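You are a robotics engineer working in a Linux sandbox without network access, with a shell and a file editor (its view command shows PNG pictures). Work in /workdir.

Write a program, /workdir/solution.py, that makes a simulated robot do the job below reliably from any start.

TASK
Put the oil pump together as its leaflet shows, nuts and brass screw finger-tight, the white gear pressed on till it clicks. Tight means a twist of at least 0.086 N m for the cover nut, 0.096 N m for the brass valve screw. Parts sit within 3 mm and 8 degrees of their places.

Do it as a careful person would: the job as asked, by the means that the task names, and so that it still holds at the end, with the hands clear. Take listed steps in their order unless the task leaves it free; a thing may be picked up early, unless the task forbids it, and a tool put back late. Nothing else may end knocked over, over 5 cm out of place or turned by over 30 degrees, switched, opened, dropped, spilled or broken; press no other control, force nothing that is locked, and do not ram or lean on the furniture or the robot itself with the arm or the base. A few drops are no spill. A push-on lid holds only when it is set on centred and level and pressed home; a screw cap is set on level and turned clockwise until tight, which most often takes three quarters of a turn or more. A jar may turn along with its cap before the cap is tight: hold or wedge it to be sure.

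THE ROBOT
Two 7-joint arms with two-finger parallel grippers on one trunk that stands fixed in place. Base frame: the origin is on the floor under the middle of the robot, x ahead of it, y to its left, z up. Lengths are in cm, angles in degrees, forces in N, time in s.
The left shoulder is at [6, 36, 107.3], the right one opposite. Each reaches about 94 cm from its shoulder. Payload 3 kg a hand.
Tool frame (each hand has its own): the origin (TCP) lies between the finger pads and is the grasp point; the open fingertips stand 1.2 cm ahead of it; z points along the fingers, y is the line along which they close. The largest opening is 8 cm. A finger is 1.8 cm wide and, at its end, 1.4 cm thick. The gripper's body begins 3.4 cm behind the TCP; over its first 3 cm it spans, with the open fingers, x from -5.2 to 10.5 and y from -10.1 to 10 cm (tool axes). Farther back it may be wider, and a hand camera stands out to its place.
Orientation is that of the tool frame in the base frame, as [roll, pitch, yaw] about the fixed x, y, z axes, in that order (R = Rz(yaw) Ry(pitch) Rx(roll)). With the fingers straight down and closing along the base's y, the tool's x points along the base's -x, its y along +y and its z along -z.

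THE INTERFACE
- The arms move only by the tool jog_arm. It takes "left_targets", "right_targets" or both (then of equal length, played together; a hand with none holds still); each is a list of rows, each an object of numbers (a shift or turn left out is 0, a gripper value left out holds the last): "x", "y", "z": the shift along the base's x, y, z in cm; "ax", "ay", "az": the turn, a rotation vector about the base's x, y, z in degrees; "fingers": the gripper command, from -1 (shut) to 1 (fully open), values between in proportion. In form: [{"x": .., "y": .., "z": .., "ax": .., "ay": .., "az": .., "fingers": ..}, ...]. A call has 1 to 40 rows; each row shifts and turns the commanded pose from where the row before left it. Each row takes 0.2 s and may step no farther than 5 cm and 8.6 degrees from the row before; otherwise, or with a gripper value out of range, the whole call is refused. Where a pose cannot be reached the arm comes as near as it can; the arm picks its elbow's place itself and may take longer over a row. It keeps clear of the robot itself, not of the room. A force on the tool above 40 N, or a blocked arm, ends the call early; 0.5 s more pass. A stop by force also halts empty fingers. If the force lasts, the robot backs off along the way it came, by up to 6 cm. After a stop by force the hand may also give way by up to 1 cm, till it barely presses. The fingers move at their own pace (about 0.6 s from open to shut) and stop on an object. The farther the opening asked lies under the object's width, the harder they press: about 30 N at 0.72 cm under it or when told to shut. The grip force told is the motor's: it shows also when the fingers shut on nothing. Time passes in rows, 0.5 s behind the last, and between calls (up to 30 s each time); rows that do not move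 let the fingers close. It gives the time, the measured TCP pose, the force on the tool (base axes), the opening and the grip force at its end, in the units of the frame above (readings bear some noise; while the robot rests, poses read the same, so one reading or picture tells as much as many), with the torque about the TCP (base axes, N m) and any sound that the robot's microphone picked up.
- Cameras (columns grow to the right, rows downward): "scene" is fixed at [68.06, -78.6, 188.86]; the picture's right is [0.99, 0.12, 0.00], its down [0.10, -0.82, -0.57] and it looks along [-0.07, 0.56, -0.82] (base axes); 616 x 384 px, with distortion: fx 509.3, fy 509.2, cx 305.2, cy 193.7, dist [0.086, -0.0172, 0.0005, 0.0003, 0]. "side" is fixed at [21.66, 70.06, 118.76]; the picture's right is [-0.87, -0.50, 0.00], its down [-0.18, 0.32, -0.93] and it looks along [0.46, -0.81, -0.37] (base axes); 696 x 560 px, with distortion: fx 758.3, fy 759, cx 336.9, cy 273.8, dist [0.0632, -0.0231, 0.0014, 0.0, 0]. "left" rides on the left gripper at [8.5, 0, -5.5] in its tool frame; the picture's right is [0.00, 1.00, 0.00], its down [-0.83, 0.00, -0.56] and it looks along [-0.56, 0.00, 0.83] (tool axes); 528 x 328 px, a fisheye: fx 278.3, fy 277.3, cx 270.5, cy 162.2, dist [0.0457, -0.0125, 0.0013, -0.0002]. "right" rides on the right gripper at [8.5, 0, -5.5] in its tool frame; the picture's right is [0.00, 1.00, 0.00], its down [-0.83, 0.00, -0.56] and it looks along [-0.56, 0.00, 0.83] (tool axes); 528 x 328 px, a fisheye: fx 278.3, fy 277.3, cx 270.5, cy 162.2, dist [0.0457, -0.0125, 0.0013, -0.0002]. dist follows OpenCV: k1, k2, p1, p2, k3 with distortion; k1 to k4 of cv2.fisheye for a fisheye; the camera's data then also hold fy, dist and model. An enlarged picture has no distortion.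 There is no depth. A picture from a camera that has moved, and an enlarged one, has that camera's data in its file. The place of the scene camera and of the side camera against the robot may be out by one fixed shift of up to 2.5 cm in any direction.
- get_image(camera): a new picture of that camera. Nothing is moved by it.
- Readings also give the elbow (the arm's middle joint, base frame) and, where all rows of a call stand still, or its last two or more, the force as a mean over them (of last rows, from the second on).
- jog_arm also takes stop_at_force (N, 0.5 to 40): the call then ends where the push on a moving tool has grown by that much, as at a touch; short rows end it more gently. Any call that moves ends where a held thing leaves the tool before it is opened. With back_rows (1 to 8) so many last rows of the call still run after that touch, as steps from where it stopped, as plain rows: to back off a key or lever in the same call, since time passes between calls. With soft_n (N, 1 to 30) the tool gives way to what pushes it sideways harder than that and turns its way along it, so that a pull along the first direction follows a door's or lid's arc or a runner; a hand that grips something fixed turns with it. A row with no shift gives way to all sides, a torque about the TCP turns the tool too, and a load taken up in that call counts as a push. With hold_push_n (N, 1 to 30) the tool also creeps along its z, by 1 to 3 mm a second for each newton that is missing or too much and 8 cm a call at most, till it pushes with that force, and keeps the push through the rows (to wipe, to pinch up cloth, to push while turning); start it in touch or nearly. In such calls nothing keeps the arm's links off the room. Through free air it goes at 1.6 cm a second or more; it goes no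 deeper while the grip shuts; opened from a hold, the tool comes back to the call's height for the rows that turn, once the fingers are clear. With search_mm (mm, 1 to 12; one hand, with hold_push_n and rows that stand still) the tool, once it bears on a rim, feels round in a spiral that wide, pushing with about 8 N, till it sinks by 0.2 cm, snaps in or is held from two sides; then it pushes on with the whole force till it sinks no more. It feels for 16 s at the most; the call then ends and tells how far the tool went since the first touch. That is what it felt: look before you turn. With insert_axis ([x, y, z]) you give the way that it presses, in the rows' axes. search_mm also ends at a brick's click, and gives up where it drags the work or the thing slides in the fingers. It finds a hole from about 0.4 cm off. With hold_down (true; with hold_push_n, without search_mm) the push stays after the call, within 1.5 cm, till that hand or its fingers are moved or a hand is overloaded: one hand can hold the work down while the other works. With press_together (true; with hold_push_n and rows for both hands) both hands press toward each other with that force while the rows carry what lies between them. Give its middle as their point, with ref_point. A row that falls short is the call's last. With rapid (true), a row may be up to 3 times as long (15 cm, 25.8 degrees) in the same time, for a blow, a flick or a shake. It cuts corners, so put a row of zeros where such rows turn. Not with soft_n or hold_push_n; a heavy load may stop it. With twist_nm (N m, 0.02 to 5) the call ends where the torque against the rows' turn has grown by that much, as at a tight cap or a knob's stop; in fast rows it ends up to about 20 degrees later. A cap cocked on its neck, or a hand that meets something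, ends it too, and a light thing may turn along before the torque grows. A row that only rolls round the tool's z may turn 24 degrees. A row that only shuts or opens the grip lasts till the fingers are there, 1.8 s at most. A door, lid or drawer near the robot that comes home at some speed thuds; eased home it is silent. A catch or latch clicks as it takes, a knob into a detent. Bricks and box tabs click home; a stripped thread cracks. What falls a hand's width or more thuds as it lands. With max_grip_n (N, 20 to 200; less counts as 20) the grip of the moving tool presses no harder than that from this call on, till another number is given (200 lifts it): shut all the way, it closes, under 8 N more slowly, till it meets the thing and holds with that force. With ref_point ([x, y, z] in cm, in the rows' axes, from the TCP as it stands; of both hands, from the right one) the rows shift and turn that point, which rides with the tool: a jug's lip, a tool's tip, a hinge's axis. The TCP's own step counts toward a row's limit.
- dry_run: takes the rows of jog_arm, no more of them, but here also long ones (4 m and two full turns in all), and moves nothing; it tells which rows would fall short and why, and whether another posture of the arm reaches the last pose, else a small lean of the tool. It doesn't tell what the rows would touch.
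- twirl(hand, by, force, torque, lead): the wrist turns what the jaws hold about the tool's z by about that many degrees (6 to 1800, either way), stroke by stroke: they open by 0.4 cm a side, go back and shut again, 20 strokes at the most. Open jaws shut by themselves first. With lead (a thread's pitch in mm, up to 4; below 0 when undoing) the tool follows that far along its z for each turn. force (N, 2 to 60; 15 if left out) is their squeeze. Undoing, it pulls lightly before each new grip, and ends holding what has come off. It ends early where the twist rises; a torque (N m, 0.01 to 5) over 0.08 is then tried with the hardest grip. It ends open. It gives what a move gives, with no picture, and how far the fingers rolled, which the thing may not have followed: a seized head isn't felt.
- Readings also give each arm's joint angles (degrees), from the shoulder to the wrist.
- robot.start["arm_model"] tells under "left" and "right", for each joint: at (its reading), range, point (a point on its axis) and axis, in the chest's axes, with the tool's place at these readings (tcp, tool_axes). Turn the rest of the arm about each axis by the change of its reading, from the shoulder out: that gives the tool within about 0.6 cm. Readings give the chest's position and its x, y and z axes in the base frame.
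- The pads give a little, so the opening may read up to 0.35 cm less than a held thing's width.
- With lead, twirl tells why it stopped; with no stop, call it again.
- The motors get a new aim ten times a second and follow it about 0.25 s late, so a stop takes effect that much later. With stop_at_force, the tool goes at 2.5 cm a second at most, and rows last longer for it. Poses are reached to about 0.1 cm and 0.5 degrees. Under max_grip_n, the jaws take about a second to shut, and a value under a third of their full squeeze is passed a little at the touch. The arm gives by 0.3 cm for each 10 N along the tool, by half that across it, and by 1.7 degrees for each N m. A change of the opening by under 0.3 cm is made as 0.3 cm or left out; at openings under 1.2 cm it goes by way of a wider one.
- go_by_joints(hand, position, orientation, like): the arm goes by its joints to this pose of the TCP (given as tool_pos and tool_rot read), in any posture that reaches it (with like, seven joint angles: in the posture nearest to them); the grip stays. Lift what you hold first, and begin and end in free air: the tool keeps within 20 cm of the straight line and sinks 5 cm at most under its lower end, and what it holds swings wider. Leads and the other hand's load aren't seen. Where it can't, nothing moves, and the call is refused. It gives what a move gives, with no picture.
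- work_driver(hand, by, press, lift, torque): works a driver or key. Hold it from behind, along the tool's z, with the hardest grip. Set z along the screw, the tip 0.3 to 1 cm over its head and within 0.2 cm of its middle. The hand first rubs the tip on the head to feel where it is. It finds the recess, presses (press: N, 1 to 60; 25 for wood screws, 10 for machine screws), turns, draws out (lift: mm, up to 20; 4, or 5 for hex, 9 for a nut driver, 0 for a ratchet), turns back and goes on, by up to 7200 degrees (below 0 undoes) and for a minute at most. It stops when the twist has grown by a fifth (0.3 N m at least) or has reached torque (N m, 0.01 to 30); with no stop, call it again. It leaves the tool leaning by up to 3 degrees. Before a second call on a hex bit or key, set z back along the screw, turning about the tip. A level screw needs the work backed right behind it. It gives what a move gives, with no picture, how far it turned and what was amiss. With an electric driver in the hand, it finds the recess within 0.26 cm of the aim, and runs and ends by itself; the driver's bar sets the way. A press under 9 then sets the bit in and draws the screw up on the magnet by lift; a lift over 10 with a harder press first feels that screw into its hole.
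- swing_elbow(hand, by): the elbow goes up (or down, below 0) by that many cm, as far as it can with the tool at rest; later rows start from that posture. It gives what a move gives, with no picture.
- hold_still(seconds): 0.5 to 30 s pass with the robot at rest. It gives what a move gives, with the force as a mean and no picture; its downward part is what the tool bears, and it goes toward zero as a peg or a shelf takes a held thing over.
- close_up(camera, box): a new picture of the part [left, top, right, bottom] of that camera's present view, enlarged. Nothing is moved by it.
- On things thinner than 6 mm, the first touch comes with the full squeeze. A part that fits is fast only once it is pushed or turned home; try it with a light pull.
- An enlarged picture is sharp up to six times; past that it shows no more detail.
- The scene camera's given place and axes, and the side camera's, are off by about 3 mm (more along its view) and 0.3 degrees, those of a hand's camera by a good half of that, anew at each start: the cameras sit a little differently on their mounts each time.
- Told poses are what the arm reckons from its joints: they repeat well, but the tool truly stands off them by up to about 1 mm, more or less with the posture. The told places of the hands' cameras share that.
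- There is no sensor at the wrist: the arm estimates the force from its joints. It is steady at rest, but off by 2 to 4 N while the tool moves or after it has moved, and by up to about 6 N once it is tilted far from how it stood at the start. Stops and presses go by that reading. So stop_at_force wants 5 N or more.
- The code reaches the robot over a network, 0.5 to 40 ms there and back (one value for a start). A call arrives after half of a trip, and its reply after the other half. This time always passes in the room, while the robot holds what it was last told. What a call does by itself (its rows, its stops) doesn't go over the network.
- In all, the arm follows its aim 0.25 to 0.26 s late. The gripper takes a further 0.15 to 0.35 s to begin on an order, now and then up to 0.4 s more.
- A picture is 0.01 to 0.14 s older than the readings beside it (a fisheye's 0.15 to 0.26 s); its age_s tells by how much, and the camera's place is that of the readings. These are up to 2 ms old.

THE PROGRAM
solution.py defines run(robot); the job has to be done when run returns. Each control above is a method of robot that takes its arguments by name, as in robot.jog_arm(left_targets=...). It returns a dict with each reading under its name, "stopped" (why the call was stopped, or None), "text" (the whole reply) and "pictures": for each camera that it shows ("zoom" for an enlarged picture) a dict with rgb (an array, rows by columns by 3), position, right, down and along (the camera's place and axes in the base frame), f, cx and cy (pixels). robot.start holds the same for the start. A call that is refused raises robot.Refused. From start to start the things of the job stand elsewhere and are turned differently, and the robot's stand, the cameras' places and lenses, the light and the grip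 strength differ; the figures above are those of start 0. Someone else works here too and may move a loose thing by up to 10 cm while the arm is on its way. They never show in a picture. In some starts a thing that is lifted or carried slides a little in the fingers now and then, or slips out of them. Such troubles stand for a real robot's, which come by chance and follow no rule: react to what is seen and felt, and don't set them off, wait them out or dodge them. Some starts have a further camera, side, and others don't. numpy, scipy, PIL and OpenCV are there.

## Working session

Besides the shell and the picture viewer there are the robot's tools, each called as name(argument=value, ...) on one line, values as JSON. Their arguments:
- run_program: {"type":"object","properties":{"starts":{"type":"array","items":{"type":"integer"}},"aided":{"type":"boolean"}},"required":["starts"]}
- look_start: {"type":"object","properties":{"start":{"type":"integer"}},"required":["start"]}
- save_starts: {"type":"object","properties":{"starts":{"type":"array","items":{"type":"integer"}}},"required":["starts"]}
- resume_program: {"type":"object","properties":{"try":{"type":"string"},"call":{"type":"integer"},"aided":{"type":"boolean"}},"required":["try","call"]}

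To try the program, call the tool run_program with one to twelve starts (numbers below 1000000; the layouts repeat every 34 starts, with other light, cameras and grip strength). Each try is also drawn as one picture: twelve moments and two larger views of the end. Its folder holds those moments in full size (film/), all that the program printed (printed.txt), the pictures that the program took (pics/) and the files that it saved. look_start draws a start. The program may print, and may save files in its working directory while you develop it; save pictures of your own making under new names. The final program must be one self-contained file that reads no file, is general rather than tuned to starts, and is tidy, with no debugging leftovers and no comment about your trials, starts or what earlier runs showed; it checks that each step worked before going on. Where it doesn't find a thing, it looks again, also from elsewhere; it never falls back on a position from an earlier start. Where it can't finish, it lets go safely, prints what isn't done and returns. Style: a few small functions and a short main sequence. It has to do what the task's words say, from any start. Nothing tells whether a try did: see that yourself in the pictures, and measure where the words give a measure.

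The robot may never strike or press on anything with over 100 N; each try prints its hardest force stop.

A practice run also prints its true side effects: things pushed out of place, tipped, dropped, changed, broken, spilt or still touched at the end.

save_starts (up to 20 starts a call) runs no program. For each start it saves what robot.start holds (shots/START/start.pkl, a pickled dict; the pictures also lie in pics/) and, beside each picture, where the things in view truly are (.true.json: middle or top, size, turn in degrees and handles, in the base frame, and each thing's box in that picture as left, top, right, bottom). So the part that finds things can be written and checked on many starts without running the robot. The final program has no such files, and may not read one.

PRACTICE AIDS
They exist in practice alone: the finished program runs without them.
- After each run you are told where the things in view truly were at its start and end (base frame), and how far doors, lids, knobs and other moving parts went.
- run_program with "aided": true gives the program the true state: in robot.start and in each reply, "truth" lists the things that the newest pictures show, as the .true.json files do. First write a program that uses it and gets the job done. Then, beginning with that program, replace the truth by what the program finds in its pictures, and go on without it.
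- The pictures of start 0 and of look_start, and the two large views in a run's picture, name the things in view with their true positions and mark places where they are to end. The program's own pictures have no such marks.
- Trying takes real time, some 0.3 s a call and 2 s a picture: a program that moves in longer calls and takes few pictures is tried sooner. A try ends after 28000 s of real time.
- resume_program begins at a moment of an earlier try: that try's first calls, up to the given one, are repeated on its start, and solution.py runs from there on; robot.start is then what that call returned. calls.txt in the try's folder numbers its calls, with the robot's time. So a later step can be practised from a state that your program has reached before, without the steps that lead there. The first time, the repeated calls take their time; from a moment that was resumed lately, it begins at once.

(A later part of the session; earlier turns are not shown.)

```bash
cd /workdir; cat src/c_parts.py src/c2_list.py src/d_motion.py src/e_bench.py
```

```text
# ---------------------------------------------------------------- the pump's parts (origin: the middle of the foot)

TABLE, MAT = 74., 75.2
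POCKET, VALVE, STUDS = (0, .256), (0, -5.), ((-3.6, 0), (3.6, 0))
FLOOR, FLANGE, TOWER, STUD_TOP, SHAFT_TOP = 2.6, 4.02, 5.85, 6.1, 7.45
FLANGE_OUTLINE = hull((0, 0, 2.8), *[(x, -POCKET[1], 1) for x, _ in STUDS])
TEETH = np.interp(np.abs(wrap(np.arange(360), 15)), (2.3, 5.8), (2.5, 2.15))

BODY = Shape(Prism(FLANGE_OUTLINE, 2.55, FLANGE, (0, .06), POCKET), Prism(FLANGE_OUTLINE, 1.2, 2.55, at=POCKET),
             Prism(disc(4.29), FLOOR, FLANGE, (0, .05), POCKET, hole=True), Prism(disc(.8), 1.3, FLOOR, hole=True),
             *[Prism(disc(.76), FLANGE, STUD_TOP, at=stud) for stud in STUDS],
             Prism(disc(2.4), 1.2, TOWER, (0, .06), VALVE), Prism(disc(1.28), 1.3, TOWER, (0, .1), VALVE, hole=True),
             Prism(slab(1.6, 1.7), 1.2, 3, at=(0, -3.2)), Prism(slab(11.2, 14.6, .8), 0, 1.2, (0, .05), (0, -.8)),
             *[Prism(polygon(6, 1), 1.2, 1.72, at=bolt) for bolt in product((-4.3, 4.3), (-6.8, 5.2))])
OUTER = Shape(Prism(disc(4.2), 0, 1.4, (.04, .04)), Prism(lobed(5, 1.52, .217, -.007), 0, 1.4, (.04, .04), hole=True))
INNER = Shape(Prism(lobed(4, 1.2, .218), 0, 1.4, (.04, .04)), Prism(polygon(4, .89), 0, 1.4, (.04, .04), hole=True),
              spacing=.07)
SHAFT = Shape(Prism(disc(.77), 0, 1.52), Prism(polygon(4, .75), 1.52, 2.93), Prism(disc(1.19), 2.93, 4.85, (.08, .08)),
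              Prism(disc(1), 4.85, 6.25, (0, .1)), spacing=.05)
HOLDER = Shape(Prism(disc(2.6), 0, 1, (0, .03)), Prism(disc(1.04), 0, 1, hole=True))
COVER = Shape(Prism(hull((0, 0, 2.7), *[(x, y, 1) for x, y in STUDS]), 0, .9, (.06, .06)),
              Prism(disc(2.4), .9, 1.7, (0, .05)), Prism(disc(1.29), 0, 1.7, (0, .05), hole=True),
              *[Prism(disc(.88), 0, .9, (0, .06), stud, hole=True) for stud in STUDS])
NUT = Shape(Prism(disc(1.7), 0, .2, (.04, .04)), Prism(polygon(6, 1.3), .2, 1.11, (.05, .06)),
            Prism(disc(.86), 0, 1.11, (.04, .06), hole=True), spacing=.05)
GEAR = Shape(Prism(TEETH, 0, .85), Prism(disc(2.3), .85, 1.38, (0, .04)),
             Prism(disc(1.06), 0, 1.38, (.04, .04), hole=True))
PLUNGER = Shape(Prism(disc(1.2), 0, 1.8, (.1, .1)), spacing=.04)
SPRING = Shape(Prism(disc(1.2), 0, 1.9), Prism(disc(.93), 0, 1.9, hole=True), spacing=.04)
SCREW = Shape(Prism(disc(1.25), 0, .53), Prism(disc(2.1), .53, .73, (.04, .04)),
              Prism(polygon(6, 1.9), .73, 1.85, (.087, .087)), spacing=.05)

PAD = Shape(Prism(slab(20, 62, .3), TABLE - MAT, 0), spacing=.3)
EASEL = Shape(*[Prism(slab(19.3 - .577 * z, 42), z, z + 1.4, at=(9.65 + .289 * z, 0)) for z in range(26)], spacing=5)
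PRINT = Shape(lines=np.array([((u, y), (v, w)) for u, v, y, w in
                              [(0, 20, y, y) for y in (-21, -10.1, 0, 10.1, 21)] +
                              [(u, u, -20, 20) for u in (0, 9.55, 18.4)] +
                              [(1.4, 8, y, y) for y in (-10.5, -19.5)] + [(u, u, -10.7, -19.3) for u in (1.2, 8.1)]])
              @ [[.5, 0, .866], [0, 1, 0]] + (0, 0, .4), spacing=.3)


@dataclass(eq=False)
class Part:
    name: str
    shape: Shape
    period: int                # the turn after which it looks the same; 0 if round
    seat: tuple                # where its foot belongs, in the body's frame
    key: int                   # its heading there, where that matters
    mouth: float               # the height of its foot where it meets its close fit
    entered: float             # the height of its foot when it has been put in
    holds: tuple               # how far down on it the fingertips may reach and its width there, the best first
    flats: int = 0             # the turn from one pair of faces to the next; 0 if it is held by a round part
    waist: float = .7          # where it is held when it lies on its side
    grip: int = 200
    pitch: float = 0
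    two_way: bool = False      # either end may be up; such parts drop home by themselves
    tint: str = None
    under: tuple = None        # a hold from below, for when it has fallen on its head
    pose: np.ndarray = None    # as last seen; once fitted, in the body's frame
    view: View = None          # the picture that it was last seen in
    fitted: bool = False
    clicked: bool = False

    @property
    def sinks(self):
        """Whether it ends deep in the valve's bore."""
        return self.shape in (PLUNGER, SPRING)

    @property
    def steady(self):
        """The tilt from which it surely falls back onto its foot."""
        return .62 * np.degrees(np.arctan2(self.shape.prisms[0].radii.min(), self.shape.middle[2]))

    @property
    def down(self):
        """Whether, being in its place, it was last seen on its seat; the gear has to have been heard."""
        if self.shape is GEAR:
            return self.clicked
        return self.sinks or self.pose[2, 3] < self.seat[2] + (.1 if self.pitch else .3)

    def alike(self, T, near):
        """Of all poses in which the part looks as it does in T, the one nearest to another."""
        flips = [np.eye(4)] + [pose(2 * self.shape.middle[2] * UP, (180, 0, 0))] * self.two_way
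        return min((T @ flip @ spin(a) for flip in flips for a in range(0, 360, self.period or 2)),
                   key=lambda C: apart(C, near))


def leaflet():
    """The parts in the order of the leaflet's steps."""
    relief = dict(key=None, mouth=TOWER, entered=TOWER - .8, holds=((1, 1.2), (1.35, 1.2)), waist=.9, grip=20)
    return [
        Part('outer rotor', OUTER, 72, (*POCKET, FLOOR), -90, FLANGE, FLANGE - .45, ((.65, 4.2),), two_way=True),
        Part('inner rotor', INNER, 90, (0, 0, FLOOR), 0, FLANGE, FLANGE - .45, ((.65, 2.3),), 90, two_way=True,
             tint='brass'),
        Part('shaft', SHAFT, 90, (0, 0, 1.2), 0, FLANGE, 1.2, ((5.1, 1),), waist=5.5),
        Part('cover', COVER, 180, (0, 0, FLANGE), 0, STUD_TOP, FLANGE, ((1.02, 2.4),), under=(.8, 5.4)),
        *[Part('cover nut', NUT, 60, (*stud, 4.91), None, STUD_TOP, 5.65, ((.35, 1.3),), 60, .2, pitch=.125,
               under=(.45, 1.7)) for stud in STUDS],
        Part('drive gear', GEAR, 15, (0, 0, 6.08), None, SHAFT_TOP, 6.3, ((.25, 5), (.95, 2.3)), under=(.8, 5)),
        Part('relief plunger', PLUNGER, 0, (*VALVE, 1.4), **relief, two_way=True),
        Part('relief spring', SPRING, 0, (*VALVE, 3.2), **relief, two_way=True, tint='blue'),
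        Part('valve screw', SCREW, 60, (*VALVE, 5.28), None, TOWER, 5.78, ((.98, 1.9), (1.3, 1.9)), 60, 1.2, 22, .125,
             tint='brass', under=(.45, 1.25))]


# ---------------------------------------------------------------- the hands

DOWN = pose(turn=(0, 180, 0))
CAMERA = np.array([[0, -.827, -.5622, 8.5], [1, 0, 0, 0], [0, -.5622, .827, -5.52], [0, 0, 0, 1]])
TIP = 1.15
FINGER_LINES = np.array([((.66, .15, 1.125), (.66, 1.3, 1.125)), ((.87, .95, -.5), (.87, .95, .65)),
                         ((-.8, .83, -.58), (.8, .83, -.58)), ((-.87, .1, -.57), (-.87, .7, -.57)),
                         ((.87, 1.435, -.5), (.87, 1.435, .65))])


class Trouble(Exception):
    """A step did not go as it should."""


def tool_at(point, yaw, lean=0):
    """The tool pointing down. At yaw 0 its camera is on the robot's side; lean tips the fingers away from it."""
    return pose(point) @ spin(yaw) @ DOWN @ pose(turn=(0, -lean, 0))


def hover(tool, by):
    """The tool raised so that what was between its fingers stays in line with their gap."""
    return pose(by * unit(UP - tool[:3, 1] * tool[2, 1])) @ tool


def viewpoint(eye, yaw=0, lean=-5):
    """The tool's pose that has its camera at the eye."""
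    return tool_at(eye, yaw, lean) @ pose(-CAMERA[:3, 3])


def glide(A, B, step):
    """Tool poses from A (left out) to B, a step apart, whose yaw never goes round by the back."""
    def numbers(T):
        yaw = heading(T @ DOWN)
        return np.r_[T[:3, 3], turn_between(spin(yaw) @ DOWN, T), yaw]
    start, change = numbers(A), numbers(B) - numbers(A)
    count = int(max(np.linalg.norm(change[:3]) / step, (np.linalg.norm(change[3:6]) + abs(change[6])) / 8)) + 1
    return [pose(n[:3], n[3:6]) @ spin(n[6]) @ DOWN for n in np.linspace(start, start + change, count + 1)[1:]]


def jaws(width):
    """The fingers at this opening and the palm, as far as they hide things from the hand's camera."""
    return Shape(*[Prism(slab(1.8, thick), z0, z1, at=(0, side * (width + thick) / 2)) for side in (1, -1)
                   for thick, z0, z1 in ((1.45, -.6, TIP), (2.1, -2, -.6), (2.8, -3.4, -2))],
                 Prism(slab(4.2, 20), -5, -3.3), spacing=.5)


class Hand:
    def __init__(self, robot, side):
        self.robot, self.side, self.sign = robot, side, 1 if side == 'left' else -1
        self.rest()
        self.aim, self.mount = self.pose, CAMERA
        self.lens = robot.get_image(camera=side)['pictures'][side]
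        colours = self.lens['rgb'].reshape(-1, 3) + 1.
        self.white = np.median(colours / colours.mean(1, keepdims=True), 0)    # most of the room is grey
        self.shoulder, self.home = np.array((6, 36 * self.sign, 107.3)), tool_at((42, 45 * self.sign, 105), 0)

    def take(self, reply):
        at, angles, self.width = (reply[f'{self.side}_{name}'] for name in ('tool_pos', 'tool_rot', 'gripper_width'))
        self.pose = pose(at, Rotation.from_euler('xyz', angles, True).as_rotvec(True))
        self.reply = reply

    def spare(self, tools):
        """By how much the arm could stretch beyond these poses; below zero also where the wrist can't turn so."""
        out = tools[..., :3, 3] - 20.7 * tools[..., :3, 2] - self.shoulder
        along = (out * tools[..., :3, 2]).sum(-1)
        spare = 71.9 - np.hypot(along, np.sqrt((out ** 2).sum(-1) - along ** 2) - 8.8)
        yaw = heading(tools @ DOWN)
        roll = self.sign * (yaw - np.degrees(np.arctan2(out[..., 1], out[..., 0])))
        return np.where((roll > -170) & (roll < 108) & (np.abs(yaw) < 170), spare, -9)

    def jog(self, rows, **options):
        self.take(self.robot.jog_arm(**{self.side + '_targets': rows}, **options))
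        return not self.reply['stopped']

    def rest(self):
        self.take(self.robot.hold_still(seconds=.5))

    def raise_elbow(self):
        """Keeps the elbow from drifting round, move by move, till a joint is at its end."""
        if abs(self.reply[f'{self.side}_joint angles'][2]) > 22:
            self.take(self.robot.swing_elbow(hand=self.side, by=20))
            self.aim = self.pose

    def move(self, *stops, step=3, free=True, opening=None, **options):
        """Sets the fingers to the opening, goes by way of the stops and tells whether nothing stopped it. In free air
        it starts from where it is and comes to rest; in touch it starts from where it was told to be."""
        path = [self.pose if free else self.aim]
        for stop in stops:
            path += glide(path[-1], stop, step)
        path += path[-1:] * 2 * free
        rows = [dict(zip(('x', 'y', 'z', 'ax', 'ay', 'az'), np.r_[B[:3, 3] - A[:3, 3], turn_between(A, B)].tolist()))
                for A, B in zip(path, path[1:])]
        if opening is not None:
            rows.insert(0, {'fingers': min(opening, 8) / 4 - 1})
        done = all(self.jog(rows[first:first + 40], **options) for first in range(0, len(rows), 40))
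        self.aim = path[-1] if done else self.pose
        return done

    def go(self, *stops, **options):
        """A move that nothing should stop."""
        if not self.move(*stops, **options):
            raise Trouble(f'the {self.side} hand was stopped: {self.reply["stopped"]}')

    def fingers(self, opening, **options):
        self.move(free=False, opening=opening, **options)

    def settle(self, goal, within):
        """Goes to a nearby pose exactly. The arm moves in whole millimetres, so each try comes in from above."""
        for _ in range(4):
            miss = self.pose[:3, 3] - goal[:3, 3]
            if np.hypot(*miss[:2]) < within and abs(miss[2]) < .1 and np.linalg.norm(turn_between(self.pose, goal)) < .6:
                break
            self.go(*[raised(goal, .3)] * bool(miss[2] < .25), goal, step=.8)
        if apart(self.pose, goal) > .3:
            raise Trouble(f'the {self.side} hand falls short of its goal')
        self.aim = self.pose

    def look(self, point, radius, covers=()):
        """An enlarged picture of what lies within the radius of the point, rid of the camera's colour cast."""
        camera, lens = self.pose @ self.mount, self.lens
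        p = carry(inv(camera), point)
        off = np.arctan2(np.hypot(*p[:2]), p[2])
        middle = (lens['cx'], lens['cy']) + lens['f'] * off * (1 + lens['dist'][0] * off ** 2) * unit(p[:2])
        half = max(lens['f'] * radius / np.linalg.norm(p), 44)
        size = np.array(lens['rgb'].shape[1::-1])
        box = np.r_[(middle - half).clip(0, size - 30), (middle + half).clip(30, size)].astype(int).tolist()
        picture = self.robot.close_up(camera=self.side, box=box)['pictures']['zoom']
        picture['rgb'] = np.uint8((picture['rgb'] / self.white).clip(0, 255))
        return View(picture, camera, [(jaws(self.width), self.pose), *covers])

    def calibrate(self):
        """Finds how the camera really sits, from where it sees the open fingers."""
        views = [self.look(carry(self.pose, (0, side * 4.7, .3)), 2.2) for side in (-1, 1)]
        lines = [(line + (0, self.width / 2, 0)) * (1, side, 1) for line in FINGER_LINES for side in (1, -1)]
        for view in views:
            view.covers = []
        guesses = [self.pose @ pose(shift) for shift in product(np.linspace(-.45, .45, 4), repeat=3)]
        seen = best_fit(Shape(lines=lines, spacing=.03), guesses, views, (.25, .25, .25, .2, .2, .2), .15, self.pose)[1]
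        self.mount = inv(seen) @ self.pose @ self.mount


# ---------------------------------------------------------------- what is where on the bench

FLAT = (.5, .5, .03, .2, .2, 8)
LYING = (.3, .3, .03, 3, 3, 3)
LOOSE = (.3, .3, .3, 12, 12, 12)


def lay(shape, T, view, level):
    """Shifts the shape along the line of sight till its lowest point is at that level."""
    middle, low = carry(T, shape.middle), carry(T, shape.rims[:, :3])[:, 2].min()
    return pose(view.point(view.pixels(middle), middle[2] + level - low) - middle) @ T


def underside(shape, T):
    """The point under the shape's middle, just above what it rests on."""
    return np.r_[carry(T, shape.middle)[:2], carry(T, shape.rims[:, :3])[:, 2].min() + .05]


def attitudes(part, tipped):
    """The ways that the part may be turned: standing, or else tipped in any direction."""
    if not tipped:
        return [spin(a) for a in range(0, part.period or 1, 6)]
    return [spin(toward) @ pose(turn=(0, down, 0)) @ spin(a) for down in range(15, 91 if part.two_way else 181, 15)
            for toward in np.linspace(0, 360, int(22 * np.sin(np.radians(down))) + 1, endpoint=False)
            for a in range(0, part.period or 1, 15 if down < 180 else 5)]


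class Bench:
    def __init__(self):
        self.parts, self.fixtures = leaflet(), []
        self.mat = self.body = self.easel = None
        self.first = None    # where the body was first seen

    def locate(self, view):
        """Finds the green mat, the pump's body on it and the leaflet behind it; tells whether all are in sight."""
        points = lattice(np.arange(35, 105, .25), np.arange(-70, 70, .25), MAT)[:, :, 0]
        r, g, b = np.moveaxis(cv2.blur(view.sample(view.rgb, points), (3, 3)) + 1., 2, 0)
        green = cv2.morphologyEx(np.uint8((g > 1.22 * r) & (g > 1.04 * b)), cv2.MORPH_OPEN, np.ones((3, 3)))
        labels = green * cv2.connectedComponents(cv2.dilate(green, np.ones((1, 61))))[1]    # joined across the pump
        region = points[labels == np.bincount(labels[green > 0], minlength=1).argmax()]
        middle, _, angle = cv2.minAreaRect(np.float32(region[:, :2]))
        slack = (1, 1, *FLAT[2:])
        mat_seen, mat = best_fit(PAD, [pose((*middle, MAT), (0, 0, wrap(angle, 90)))], [view], slack, .6)
        covered = PAD.contains(carry(inv(mat), points.reshape(-1, 3)), .1).reshape(green.shape) & (green == 0)
        widest = points.reshape(-1, 3)[cv2.distanceTransform(np.uint8(covered), cv2.DIST_L2, 3).argmax()]
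        guesses = search(BODY, [pose(widest) @ spin(a) for a in range(0, 360, 6)], view, 4, .3)
        body_seen, body = best_fit(BODY, guesses[:3], [view], slack, .4)
        guesses = [mat @ pose((11, y, TABLE - MAT), (0, 0, a)) for y in range(-12, 13, 4) for a in (-4, 0, 4)]
        easel_seen, easel = best_fit(PRINT, search(PRINT, guesses, view, 2.5, .3)[:3], [view], slack, .4)
        found = min(mat_seen, body_seen, easel_seen) > .3
        if found:
            self.mat, self.body, self.easel = mat, body, easel
            self.first = body[:3, 3] if self.first is None else self.first
        return found

    def place(self, part):
        return self.body @ part.pose if part.fitted else part.pose

    def things(self, *left_out):
        """The shapes and poses of all that is known; the mat, the leaflet and the body come first."""
        return [(PAD, self.mat), (EASEL, self.easel), (BODY, self.body)] + self.fixtures + [
            (p.shape, self.place(p)) for p in self.parts if p.pose is not None and p not in left_out]

    def adjust(self, view):
        """Corrects the places of the mat and the leaflet by a closer picture."""
        covers = view.covers
        view.covers = [cover for cover in covers if cover[0] not in (PAD, EASEL)]
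        self.mat, self.easel = (refine(shape, T, [view], (.4, .4, .01, .05, .05, .4), .25)
                                for shape, T in ((PAD, self.mat), (PRINT, self.easel)))
        view.covers = covers

    def pump(self, left_out=None):
        """The body and the parts that are in it, with their poses in its frame."""
        return [(BODY, np.eye(4))] + [(p.shape, p.pose) for p in self.parts if p.fitted and p is not left_out]

    def find_body(self, views, left_out=None, coarse=.2):
        """Fits the pump to a picture; to two from different places also in height."""
        members = self.pump(left_out)
        for view in views:
            view.covers = [(shape, T) for shape, T in view.covers
                           if not any(shape is s and apart(T, self.body @ C) < 1.5 for s, C in members)]
        pump = Assembly(members)
        body = refine(pump, self.body, views, (.5, .5, .15 if views[1:] else .01, .2, .2, 3), coarse)
        body = refine(pump, body, views[:1], (.1, .1, .03, .2, .2, 1), .08)
        if agreement(pump, body, views[0]) < .4:
            raise Trouble('the pump body is not where it was')
        self.body = body

    def spots(self, view, near, span, on_pump):
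        """The places between two y where the picture shows something that is not known yet, the clearest first."""
        points = carry(self.mat, lattice(np.arange(-12.4, 28, .2), np.arange(-48, 48, .2), .05)[:, :, 0])
        if on_pump:
            relief = Relief([(shape, self.body @ T) for shape, T in self.pump()])
            points[..., 2] = relief.height(points).clip(MAT) + .05
        level = cv2.morphologyEx(points[..., 2], cv2.MORPH_GRADIENT, np.ones((2, 2))) < .2
        bare = np.uint8(level & view.sees(points.reshape(-1, 3)).reshape(level.shape))
        bare = np.where(points[..., 2] > MAT + 2, cv2.erode(bare, np.ones((5, 5))), cv2.erode(bare, np.ones((9, 9))))
        strength = view.sample(view.corners(.35 * view.scale(near)), points) * bare
        peak = (strength == cv2.dilate(strength, np.ones((7, 7)))) & (strength > .2)
        peak &= (points[..., 1] > span[0]) & (points[..., 1] < span[1])
        spots = []
        for point in points[peak][np.argsort(-strength[peak])]:
            if all(np.linalg.norm(point - other) > 2.1 for other in spots):
                spots.append(point)
        return spots[:24]

    def possible(self, part, T):
        """Whether the part could be there: resting on something, and not inside anything."""
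        middle, points = carry(T, part.shape.middle), carry(T, part.shape.rims[::5, :3])
        within = np.concatenate([middle + share * (points - middle) for share in (.9, .5)])
        things = [(shape, inv(C)) for shape, C in self.things(part) if shape not in (EASEL, HOLDER)]
        inside = [shape.contains(carry(back, within), -.25 if shape is PAD else 0).mean() for shape, back in things]
        borne = [shape.contains(carry(back, points - .3 * UP), .2).any() for shape, back in things]
        return max(inside) < .03 and (any(borne) or points[:, 2].min() < TABLE + .5)

    def match(self, part, view, spot, tipped):
        """How well the part fits what the picture shows near the spot, and in which pose."""
        shape, blur = part.shape, .06 + .02 * part.shape.size
        view.covers[1:] = self.things(part)
        levels = (TABLE, MAT) if spot[2] < MAT + .5 else (spot[2] - .05,)
        poses = [lay(shape, pose(spot) @ R @ pose(-shape.middle), view, levels[-1]) for R in attitudes(part, tipped)]
        taken = [view.patch(p.shape, p.pose) for p in self.parts if p.pose is not None and not p.fitted and p is not part]
        taken += [view.patch(*fixture) for fixture in self.fixtures] + [view.outline(Assembly(self.pump()), self.body)]
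        guesses = search(shape, poses, view, 1.5 + .45 * shape.size, blur, taken)
        fits = [(0, None)]
        for T, level in product(guesses[:10 if tipped else 2], levels):
            for slack in (LOOSE, LOOSE, LYING) if tipped else (FLAT,):
                T = refine(shape, lay(shape, T, view, level), [view], slack, 1.5 * blur if slack != LYING else .05)
                score = agreement(shape, T, view)
                if score < .2:
                    break
            if score > .3 and not tipped:
                score, T = best_fit(shape, [T], [view], FLAT, .04)
                if shape is SHAFT:
                    score = max(score - .12, (score + best_fit(HOLDER, [T], [view], FLAT)[0]) / 2)
            shown = view.sees(view.edges(shape, T, whole=True)[0]).mean()
            if shown > .45 and view.tint(shape, T) == part.tint and self.possible(part, T):
                fits.append((score - .1 * (1 - shown), T))
        return max(fits, key=lambda fit: fit[0])

    def candidates(self, part, pictures, tipped):
        """The part's fits to close pictures of spots, each with its score and picture, the best first."""
        fits = []
        for view, spot in pictures:
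            view.covers[1:] = self.things(part)
            if view.sees(spot[None])[0] and all(fit[0] < .65 for fit in fits):
                fits.append((*self.match(part, view, spot, tipped), view))
        return sorted((fit for fit in fits if fit[0] > .33), key=lambda fit: -fit[0])
```

```bash
cd /workdir; cat src/f_plan.py; cat src/t_dev.py
```

```text
# ---------------------------------------------------------------- choosing grasps that leave room for the hand

PLAY = .7    # how much wider than a part the fingers open
PALM = np.array([(x, y, z) for x, z in ((-2, -3.4), (0, -3.4), (2, -3.4), (-2.2, -7), (2.2, -7), (-3, -14), (3, -14))
                 for y in np.linspace(-10, 10, 14)] +
                [(x, y, z) for x, z in ((-5.2, -7.7), (-5.2, -4.2), (-3.5, -4.2)) for y in (-1.6, 0, 1.6)] +
                [(x, y, z) for x, z in ((6.9, -6.2), (8.2, -4.4), (9.4, -5.3), (10.5, -6.3)) for y in (-1.2, 0, 1.2)] +
                [(4, 0, -8.6), (5.5, 0, -7.8)] + [(*4.8 * ray, z) for ray in RAYS[::30] for z in range(-12, -30, -4)])
OFFSETS = 0, -.35, .35, -.65, .65    # of the part from the middle of the pads


def finger_points(width):
    """Points on the fingers, from where they hold that width to where they have let it go."""
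    layers = (TIP, .66, 1.4), (.65, .88, 1.44), (-.6, .88, 1.44), (-1.6, .9, 2.1), (-2.6, 1, 2.7)
    return np.array([(x, side * y, z) for z, half, thick in layers for x in np.linspace(-half, half, 4)
                     for y in np.linspace(width / 2, (width + PLAY) / 2 + thick, 4) for side in (1, -1)])


class Relief:
    """How high things stand at each place on the bench, in cells of a millimetre."""

    def __init__(self, things):
        self.origin = things[0][1][:2, 3] - (40, 70)
        heights = np.full((800, 1400), TABLE, np.float32)
        blocks = [carry(T, np.concatenate([np.c_[p.outline, np.full(360, z)] for z in (p.z0, p.z1)]))
                  for shape, T in things for p in shape.prisms if not p.hole]
        for block in sorted(blocks, key=lambda block: block[:, 2].max()):
            cv2.fillConvexPoly(heights, cv2.convexHull(np.stack(self.cells(block)[::-1], 1)), block[:, 2].max())
        self.heights = {0: heights}
        self.room = cv2.distanceTransform(np.uint8(np.abs(heights - MAT) < .3), cv2.DIST_L2, 3) / 10

    def cells(self, points):
        return tuple(np.int32((points[..., k] - self.origin[k]) * 10 + .5).clip(0, n - 1)
                     for k, n in enumerate((800, 1400)))

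    def height(self, points):
        return self.heights[0][self.cells(points)]

    def gap(self, points, mm):
        """How far the lowest of each set of points is above all that stands within so many millimetres."""
        if mm not in self.heights:
            kernel = cv2.getStructuringElement(cv2.MORPH_ELLIPSE, (2 * mm + 1, 2 * mm + 1))
            self.heights[mm] = cv2.dilate(self.heights[0], kernel)
        return (points[..., 2] - self.heights[mm][self.cells(points)]).min(-1)


def grip(hold, yaw, lean, offset=0, roll=0):
    """The tool's pose in the frame of a standing part, with the lowest edge of the fingertips at the hold."""
    height = hold + .66 * abs(np.sin(np.radians(lean))) + 2 * abs(np.sin(np.radians(roll)))
    return tool_at((0, 0, height), yaw, lean) @ pose(turn=(roll, 0, 0)) @ pose((offset, 0, -TIP))


def grasps(part):
    """Groups of tool poses in the part's frame, each with its width between the fingers and a cost for each pose."""
    kinds = [(hold, width, part.flats or 10, 2 * rank) for rank, (hold, width) in enumerate(part.holds)]
    for hold, width, every, cost in kinds + [(part.holds[0][0], 1.2 * part.holds[0][1], 10, 7)] * bool(part.flats):
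        ways = np.array(list(product(range(part.flats // 2, 360, every), range(-40, 41, 5), OFFSETS)))
        yield np.array([grip(hold, *way) for way in ways]), width, cost + 14 * ways[:, 2] ** 2
    if 35 < tilt(part.pose) < 145:
        level = np.degrees(np.arctan2(part.pose[2, 1], part.pose[2, 0]))
        ways = np.array(list(product((0, 180), (0, -12, 12), range(-180, 180, 5), (.15, .4, .7), OFFSETS)))
        tools = [tool_at((0, 0, part.waist), level + side + roll, lean) @ pose((offset, 0, deep - TIP))
                 for side, roll, lean, deep, offset in ways]
        yield np.array(tools), np.ptp(part.shape.box[:, 1]), 7 + np.abs(ways) @ (0, .2, 0, -4, 5)


def pinches(part):
    """Grasps from any side. They will do to shift the part, though it may turn in them."""
    ways = np.array(list(product((0, 180), range(-40, 41, 10), (.2, .5), OFFSETS)))
    tools = np.array([tool_at((0, 0, 0), side, lean) @ pose((offset, 0, deep - TIP)) for side, lean, deep, offset in ways])
    for yaw, roll in product(range(0, 180, 15), (0, -15, 15)):
        frame = inv(part.pose) @ pose(part.pose[:3, 3]) @ spin(yaw) @ pose(turn=(roll, 0, 0))
        points = carry(inv(frame), part.shape.rims[:, :3])
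        a, b = (points[y > y.max() - .06].mean(0) for y in (points[:, 1], -points[:, 1]))
        skew = np.hypot(*(a - b)[::2]) / (a - b)[1]
        if skew < .5:
            yield frame @ pose((a + b) / 2) @ tools, np.ptp(points[:, 1]), 30 * skew + np.abs(ways) @ (0, 0, -4, 5)


@dataclass
class Plan:
    cost: float = np.inf
    hand: Hand = None
    grasp: np.ndarray = None   # the tool's pose in the part's frame
    width: float = 0
    goal: np.ndarray = None    # the part's pose at its seat (in the body's frame) or on the mat; none for a handover
    direct: bool = False       # the goal is the seat


class Planner:
    """Weighs ways to handle one part. With whim, it strays from the best ones, so that a new try differs."""

    def __init__(self, bench, part, hands, whim=0):
        self.bench, self.part, self.hands, self.whim = bench, part, hands, whim
        self.relief, self.margin = Relief(bench.things(part)), 7

    def effort(self, tools, width):
        """For each hand, the cost of each of these poses; infinite where it has no room or can't reach."""
        fingers, gap = carry(tools, finger_points(width)), self.relief.gap
        cost = tilt(tools @ DOWN) / 10 + np.abs(heading(tools @ DOWN)) / 60 + 3 * (gap(fingers, 4) < .1)
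        cost[(gap(fingers, 1) < .1) | (gap(carry(tools, PALM), self.margin) < self.margin / 18)] = np.inf
        spare = np.array([hand.spare(tools) for hand in self.hands])
        return cost + np.where(spare > self.margin / 10, 8 / (1 + spare.clip(0)), np.inf) + self.whim * np.random.rand(*spare.shape)

    def allows(self, plan):
        """Whether the grasp still has room, now that the part has been seen better."""
        self.margin = 2
        return np.isfinite(self.effort(self.part.pose @ plan.grasp[None], plan.width)[self.hands.index(plan.hand), 0])

    def seats(self, tools, width):
        """The ways to put the part in: the grasps that they suit, the part's poses, and the costs."""
        part = self.part
        for angle in range(0, 360, 10) if part.key is None else range(part.key, part.key + 360, part.period):
            seat = pose(part.seat) @ spin(angle)
            entered = self.bench.body @ raised(seat, part.entered - part.seat[2])
            costs = [self.effort(entered @ spin(-turn) @ tools, width) for turn in ((0, 30) if part.pitch else (0,))]
            yield np.arange(len(tools)), np.tile(seat, (len(tools), 1, 1)), np.max(costs, 0)

    def free_places(self):
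        """The two places on each half of the mat where the part has the most room."""
        places = []
        for side, rows in product((1, -1), ((10, 13, 16), (19, 22, 25))):
            points = carry(self.bench.mat, lattice((-6, -4, -2, 0), np.array(rows) * side, 0).reshape(-1, 3))
            room = self.relief.room[self.relief.cells(points)]
            if room.max() > self.part.shape.size / 2 + 1:
                places.append(points[room.argmax()])
        return places

    def rests(self, tools, width):
        """The ways to set the part down: upright if it can be, else lying with its top toward the robot, else on its head."""
        part, shape = self.part, self.part.shape
        slender = np.ptp(shape.box[:, 2]) > .6 * shape.size
        for place, yaw, lean in product(self.free_places(), range(-135, 136, 45), range(-45, 36, 10)):
            poses = tool_at((0, 0, 0), yaw, lean) @ inv(tools)
            off = np.minimum(tilt(poses), 180 - tilt(poses)) if part.two_way else tilt(poses)
            costs = np.select([off < part.steady, slender & (np.abs(off - 90) < 16), off > 165],
                              [5 * off / part.steady, 40 + np.abs(off - 90) / 5 + 10 * poses[:, 0, 2], 240 - off], np.inf)
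            which = np.flatnonzero(np.isfinite(costs))
            if len(which):
                poses = poses[which]
                poses[:, :3, 3] += place - carry(poses, [shape.middle])[:, 0]
                poses[:, 2, 3] += MAT - carry(poses, shape.rims[::4, :3])[..., 2].min(1)
                yield which, poses, self.effort(poses @ tools[which], width) + costs[which]

    def cheapest(self, groups, direct):
        best = Plan()
        for tools, width, costs in groups:
            hopeful = costs.min(0) < best.cost
            tools, costs = tools[hopeful], costs[:, hopeful]
            for which, goals, more in (self.seats if direct else self.rests)(tools, width) if len(tools) else ():
                total = costs[:, which] + more
                h, k = np.unravel_index(total.argmin(), total.shape)
                if total[h, k] < best.cost:
                    best = Plan(total[h, k], self.hands[h], tools[which[k]], width, goals[k], direct)
        return best

    def usable(self, groups):
        """The grasps that have room where the part is now, with their costs for each hand."""
        found = []
        for tools, width, costs in groups:
            placed = self.part.pose @ tools
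            costs = costs + self.effort(placed, width) + 60 * placed[:, 2, 1] ** 2
            some = np.isfinite(costs).any(0)
            if some.any() and width + PLAY < 8:
                found.append((tools[some], width, costs[:, some]))
        return found

    def exact(self):
        """A grasp that takes the part to its seat or, failing that, to a better place on the mat."""
        groups = self.usable(grasps(self.part))
        plan = self.cheapest(groups, True)
        if not plan.hand or (plan.cost > 15 and tilt(self.part.pose) > 35):
            return min(plan, self.cheapest(groups, False), key=lambda plan: plan.cost)
        return plan

    def from_below(self):
        """A grasp on the underside of a part that is on its head, which leaves its top to the other hand."""
        if self.part.under and tilt(self.part.pose) > 120:
            hold, width = self.part.under
            ways = product(range(0, 360, self.part.period), range(-20, 21, 5))
            tools = np.array([pose(turn=(180, 0, 0)) @ grip(-hold, *way) for way in ways])
            for tools, _, costs in self.usable([(tools, width, 0)]):
                h, k = np.unravel_index(costs.argmin(), costs.shape)
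                return Plan(costs[h, k], self.hands[h], tools[k], width)
        return Plan()

    def rough(self):
        return self.cheapest(self.usable(pinches(self.part)), False)

    def fetch(self):
        for way, self.margin in product((self.from_below, self.exact, self.rough), (7, 3)):
            plan = way()
            if plan.hand:
                return plan
        raise Trouble(f'there is no way to take the {self.part.name}')

    def put_away(self, hand, grasp, width):
        """The pose on the mat for a part that this hand holds."""
        costs = np.array([[0 if other is hand else np.inf] for other in self.hands])
        plan = self.cheapest([(grasp[None], width, costs)], False)
        if not plan.hand:
            raise Trouble(f'there is no room to set the {self.part.name} down')
        return plan.goal

    def strokes(self):
        """A hand, its grasp (at yaw 0) and the yaws between which it can turn a nut or screw."""
        yaws, best = np.arange(165, -166, -5), (np.inf,)
        turns = pose(carry(self.bench.body, self.part.seat)) @ np.array([spin(yaw) for yaw in yaws])
        for (rank, (hold, width)), lean, roll in product(enumerate(self.part.holds), range(-10, 36, 5), (0, -3, 3)):
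            grasp = pose((.018 * lean, 0, 0)) @ grip(hold, 0, lean, 0, roll)    # with both ends of the flats on the pads
            costs = self.effort(turns @ grasp, width) + 4 * rank + abs(roll)
            for span, cost in ((140, 2), (80, 4), (65, 20)):
                worst = np.lib.stride_tricks.sliding_window_view(costs, span // 5 + 1, 1).max(2) + cost
                h, k = np.unravel_index(worst.argmin(), worst.shape)
                if worst[h, k] < best[0]:
                    best = worst[h, k], self.hands[h], grasp, yaws[k], yaws[k] - span
        if len(best) == 1:
            raise Trouble(f'there is no room to turn the {self.part.name}')
        return best[1:]


import pickle, time, re, os, traceback, functools
np.set_printoptions(precision=3, suppress=True, linewidth=200)
LOG=open('log.txt','w',buffering=1); ST=dict(n=0,t=0,k=0,depth=0,last=None,t0=time.time())
RESUME=None
MORE=99
_print=print
def print(*a,**k):
    if k or 'done' in a[0] or 'assembled' in a[0] or 'Error' in a[0]: _print(*a,**k)
    else: log('SAYS',a[0][:150])
def log(*a): print('#%d t%.0f r%.0f'%(ST['n'],ST['t'],time.time()-ST['t0']),' '*ST['depth'],*a,file=LOG)
def P(T): return 'None' if T is None else '%s h%.1f t%.1f'%(T[:3,3].round(2),heading(T),tilt(T))
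def PT(T): return '%s y%.0f l%.0f'%(T[:3,3].round(2),heading(T@DOWN),tilt(T@DOWN))
def keep(view,name,items=(),raw=True):
    im=view.rgb[:,:,::-1].copy()
    for (shape,T),col in zip(items,((0,0,255),(255,0,255),(0,255,255))*9):
        if T is None: continue
        cov=view.covers; view.covers=[c for c in cov if c[0] is not shape]
        for u in view.edges(shape,T)[1]: cv2.circle(im,tuple(np.rint(u*8).astype(int).tolist()),4,col,-1,cv2.LINE_AA,3)
        view.covers=cov
    ST['k']+=1; f='%04d_%d_%s'%(ST['n'],ST['k'],name.replace(' ','_'))
    cv2.imwrite(f+'.jpg',im)
    pickle.dump(dict(png=cv2.imencode('.png',view.rgb)[1],f=view.f,cx=view.centre[0],cy=view.centre[1],camera=view.camera,poses=[T for s,T in items],tool=view.covers[0][1] if view.covers else None),open(f+'.pkl','wb'))
class Spy:
    def __init__(s,robot): s.r=robot; s.start=robot.start; s.Refused=robot.Refused
    def __getattr__(s,name):
        def call(**k):
            r=getattr(s.r,name)(**k); ST['n']+=1; ST['t']=r.get('t',ST['t'])
            extra=[l for l in r['text'].split('\n') if not re.match(r'(t|left_|right_|chest)[a-z_ ]*:',l) and l.strip() and 'joints allow' not in l]
            if name not in('close_up','get_image'):
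                h='left' if 'left_targets' in k else 'right'
                line=' '.join(map(str,(name,h[0],len(k.get(h+'_targets',())),{a:b for a,b in k.items() if 'targets' not in a},r.get(h+'_tool_pos'),r.get(h+'_tool_rot'),'F',r.get(h+'_wrist_force'),'T',r.get(h+'_torque'),'w',r.get(h+'_gripper_width'),r.get(h+'_joint angles'),extra)))
                print('#%d t%.1f'%(ST['n'],ST['t']),line,file=CALLS)
                if extra and any('stops so far' not in e for e in extra): log('   !',name,r.get(h+'_tool_pos'),r.get(h+'_wrist_force'),[re.sub('; the commanded.*|the force on the tool changed by as much as was asked','',e) for e in extra])
            return r
        return call
CALLS=open('moves.txt','w',buffering=1)
def trace(cls,name,after=None,before=None):
    f=getattr(cls,name)
    def g(self,*a,**k):
        pre=before(self,*a) if before else None
        ST['depth']+=1
        try: r=f(self,*a,**k)
        except Trouble as e:
            if not hasattr(e,'seen'):
                e.seen=1; log('TROUBLE in',name,e)
                if ST['last']: keep(ST['last'],'trouble')
            raise
        finally: ST['depth']-=1
        if after: after(self,r,pre,*a)
        return r
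    setattr(cls,name,g)
def _last(self,r,pre,*a): ST['last']=r
trace(Hand,'look',_last)
_agreement=agreement; SC={}
def agreement(shape,T,v):
    a=_agreement(shape,T,v); k=id(shape) if isinstance(shape,Shape) else 0
    SC[k]=(v,max(a,SC[k][1]) if k in SC and SC[k][0] is v else a); return a
def _ag(shape,T,v): return '%.2f'%SC[id(shape) if shape is not BODY else 0][1]
def _ag0(shape,T,v):
    cov=v.covers; v.covers=[c for c in cov if c[0] is not shape]; a=agreement(shape,T,v); v.covers=cov; return '%.2f'%a
trace(Hand,'calibrate',lambda s,r,p:log('mount',s.side,(s.mount@inv(CAMERA))[:3,3],turn_between(CAMERA,s.mount)))
trace(Scout,'survey',lambda s,r,p:[log('found',q.name,P(q.pose),q.pose is not None and (keep(q.view,'found',[(q.shape,q.pose)]) or _ag0(q.shape,q.pose,q.view))) for q in s.bench.parts if not q.fitted],lambda s:log('survey'))
trace(Scout,'overview',lambda s,r,p:log('overview',P(s.bench.body)))
trace(Scout,'second_look',lambda s,r,p,part,T,v:(log('second',part.name,P(T),'>',P(r[1]),'%.2f'%r[0]),keep(r[2],'second',[(part.shape,r[1])])))
trace(Scout,'inspect',lambda s,r,p,part:(log('inspect',part.name,P(part.pose),part.pose[:3,3]-p[:3,3],r,_ag(part.shape,part.pose,part.view)),keep(part.view,'inspect',[(part.shape,part.pose)])),lambda s,part:part.pose)
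trace(Planner,'fetch',lambda s,r,p:log('plan %.1f'%r.cost,r.hand.side,'direct' if r.direct else 'STAGE over' if r.goal is None else 'STAGE t%.0f'%tilt(r.goal),'w%.1f'%r.width,PT(s.part.pose@r.grasp),'>',r.goal is not None and PT((s.bench.body@r.goal if r.direct else r.goal)@r.grasp),'margin',s.margin))
trace(Fitter,'hand_over',lambda s,r,p,q:log('HANDED',s.hand.side,s.hand.width,s.hand.reply[s.hand.side+'_joint angles']))
trace(Planner,'strokes',lambda s,r,p:log('strokes',r[0].side,PT(r[1]),r[2:]))
trace(Fitter,'grasp',lambda s,r,p,part,plan:(log('grasped w',s.hand.width,'two-view',part.pose[:3,3]-p[:3,3],_ag(part.shape,part.pose,ST['last'])),keep(ST['last'],'grasp',[(part.shape,part.pose)])),lambda s,part,plan:part.pose)
trace(Fitter,'watch',lambda s,r,p,*a:(log('watch held',s.held[:3,3]-p[0][:3,3],turn_between(p[0],s.held).round(1),_ag(s.load.shape,s.hand.pose@s.held,r),'body',P(s.bench.body),s.bench.body[:3,3]-p[1][:3,3],_ag(BODY,s.bench.body,r)),keep(r,'watch',[(s.load.shape,s.hand.pose@s.held),(BODY,s.bench.body)])),lambda s,*a:(s.held,s.bench.body))
trace(Fitter,'lower',lambda s,r,p,d:log('lower short %.2f'%r,'foot',P(inv(s.bench.body)@s.hand.pose@s.held),s.hand.reply[s.hand.side+'_wrist_force']))
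trace(Fitter,'stir',lambda s,r,p:log('STIR foot',P(inv(s.bench.body)@s.hand.pose@s.held),s.hand.reply[s.hand.side+'_wrist_force']))
trace(Fitter,'press',lambda s,r,p,part:log('pressed',P(inv(s.bench.body)@s.hand.pose@s.held)))
trace(Fitter,'resists',lambda s,r,p,part,a:log('TIGHT' if r else 'free',P(part.pose),'%.0f'%a,s.hand.width,s.hand.reply[s.hand.side+'_torque']))
trace(Fitter,'measure',lambda s,r,p,part,*a:(log('measure %.2f h%.0f > %.2f h%.0f'%(p[0][2,3],heading(p[0]),part.pose[2,3],heading(part.pose)),r[1],_ag(part.shape,s.bench.place(part),r[0]),'body',(s.bench.body[:3,3]-p[1][:3,3]).round(2),'%.1f'%heading(s.bench.body)),keep(r[0],'measure',[(part.shape,s.bench.place(part)),(BODY,s.bench.body)])),lambda s,part,*a:(part.pose,s.bench.body))
trace(Bench,'locate',lambda s,r,p,v:(log('locate',r,P(s.mat),P(s.body),P(s.easel)),keep(v,'wide',[(PAD,s.mat),(BODY,s.body),(PRINT,s.easel)])))
trace(Bench,'adjust',lambda s,r,p,v:max(apart(p[0],s.mat),apart(p[1],s.easel))>.12 and log('adjust',P(s.mat),P(s.easel)),lambda s,v:(s.mat,s.easel))
trace(Scout,'scan',lambda s,r,p,*a:keep(r[0],'scan'))
def _snap(s,part):
    b=s.bench; log('==== step',b.parts.index(part),part.name,'tries',s.tries)
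    pickle.dump(dict(n=ST['n'],mat=b.mat,body=b.body,easel=b.easel,fix=[T for _,T in b.fixtures],parts=[(q.pose,q.fitted,q.view and (dict(rgb=q.view.rgb,f=q.view.f,cx=q.view.centre[0],cy=q.view.centre[1]),q.view.camera) if q.pose is not None and tilt(q.pose)>4 else None) for q in b.parts],mounts=[h.mount for h in s.hands],hand=s.hands.index(s.hand),step=b.parts.index(part)),open('state_%d.pkl'%ST['n'],'wb'))
trace(Fitter,'fit',None,_snap)
def _peer(s,r,p,part):
    v=ST['last']; rings=np.array([np.c_[radius * RAYS + VALVE, np.full(360, z)] for radius, z in ((.2, 3.2), (.53, 5.1), (.95, TOWER))])
    f,w,t=np.median(v.sample(v.rgb,carry(s.bench.body,rings)),1)+1
    log('PEER',part.name,r,'floor %.2f blue %.2f'%(f.sum()/t.sum(),w[2]/t[2]/(w[0]/t[0])),f,w,t,carry(inv(s.bench.body),v.eye).round(1)); keep(v,'peer',[(BODY,s.bench.body)])
trace(Fitter,'peer',_peer)
trace(Fitter,'recover',None,lambda s,part:log('RECOVER',s.load and s.load.name,s.hand.width))
trace(Fitter,'draw_near',lambda s,r,p,q:log('draw',P(p),'>',P(s.bench.body)),lambda s,q:s.bench.body); trace(Fitter,'confirm',lambda s,r,p,q:log('CONFIRM',r,P(q.pose))); trace(Fitter,'check'); trace(Fitter,'tighten'); trace(Fitter,'put_in'); trace(Fitter,'take'); trace(Fitter,'set_down',lambda s,r,p,g:log('set down',P(g)))
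def _resume(s,robot):
    d=pickle.load(open(RESUME,'rb')); s.hands=[Hand(robot,x) for x in('left','right')]; s.hand=s.hands[d['hand']]; s.load=s.held=s.gripped=None; s.tries=0; s.mishaps=(Trouble,robot.Refused)
    b=s.bench=Bench(); b.mat,b.body,b.easel=d['mat'],d['body'],d['easel']; b.fixtures=[(HOLDER,T) for T in d['fix']]; b.first=b.body[:3,3]
    for h,m in zip(s.hands,d['mounts']): h.mount=m
    for q,(T,f,v) in zip(b.parts,d['parts']): q.pose,q.fitted,q.view=T,f,v and View(*v)
    f=Fitter.complete; Fitter.complete=lambda s,part: f(s,part) if d['step']<=b.parts.index(part)<=d['step']+MORE else True
QUICK=False
if QUICK:
    _m,_t,_c=Fitter.turn,Fitter.tighten,Fitter.check
    class _Done(Exception): pass
    def _turn(s,part,*a,**k):
        _m(s,part,*a,**k); part.n=getattr(part,'n',0)+1
        if part.n>3: raise _Done
    def _tighten(s,part):
        try: _t(s,part)
        except _Done: s.let_go()
    Fitter.turn,Fitter.tighten,Fitter.check=_turn,_tighten,lambda s,part: s.measure(part) if part.pitch else _c(s,part)
CHAOS=0
if CHAOS:
    _pi,_cp=Fitter.put_in,Fitter.complete; RNG={}
    def _put_in(s,part,seat):
        if getattr(part,'dropped',0): return _pi(s,part,seat)
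        part.dropped=1; hand=s.hand; g=RNG.setdefault(0,np.random.default_rng(int(abs(s.bench.mat[0,3]*s.bench.easel[1,3])*1e4)+CHAOS))
        goal=s.bench.body@raised(seat,part.mouth+3.5-part.seat[2])@inv(s.held); path=[hand.pose]+glide(hand.pose,goal,1)
        T=path[int(g.uniform(0,.85)*len(path))].copy(); T[2,3]=g.uniform(80,87)
        if g.random()<.6: T=tool_at(T[:3,3],heading(T@DOWN),g.uniform(-40,40))@pose(turn=(g.uniform(-15,15),0,0))
        while Relief(s.bench.things(part)).gap(carry(T,np.r_[PALM,finger_points(3),carry(s.held,part.shape.rims[:,:3])]),12)<1: T=raised(T,1)
        s.travel(T); log('DROP',part.name,P(hand.pose@s.held),'from pump',carry(inv(s.bench.body),hand.pose[:3,3]).round(1)); hand.fingers(hand.width+1.5); hand.fingers(0)
        raise Trouble('dropped')
    def _complete(s,part):
        ok=_cp(s,part); log('RESULT',part.name,ok,s.tries)
        if not ok: s.withdraw(); s.bench.parts.remove(part)
        return True
    Fitter.put_in,Fitter.complete=_put_in,_complete
_run=run
def run(robot):
    if RESUME: Scout.__init__=_resume; ST['n']=int(RESUME.split('_')[-1][:-4])
    try: _run(Spy(robot))
    except Exception: log(traceback.format_exc()); print(traceback.format_exc()[-160:])
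    import resource; log('END',resource.getrusage(0).ru_maxrss//1000,'MB cpu',int(time.process_time()))
```

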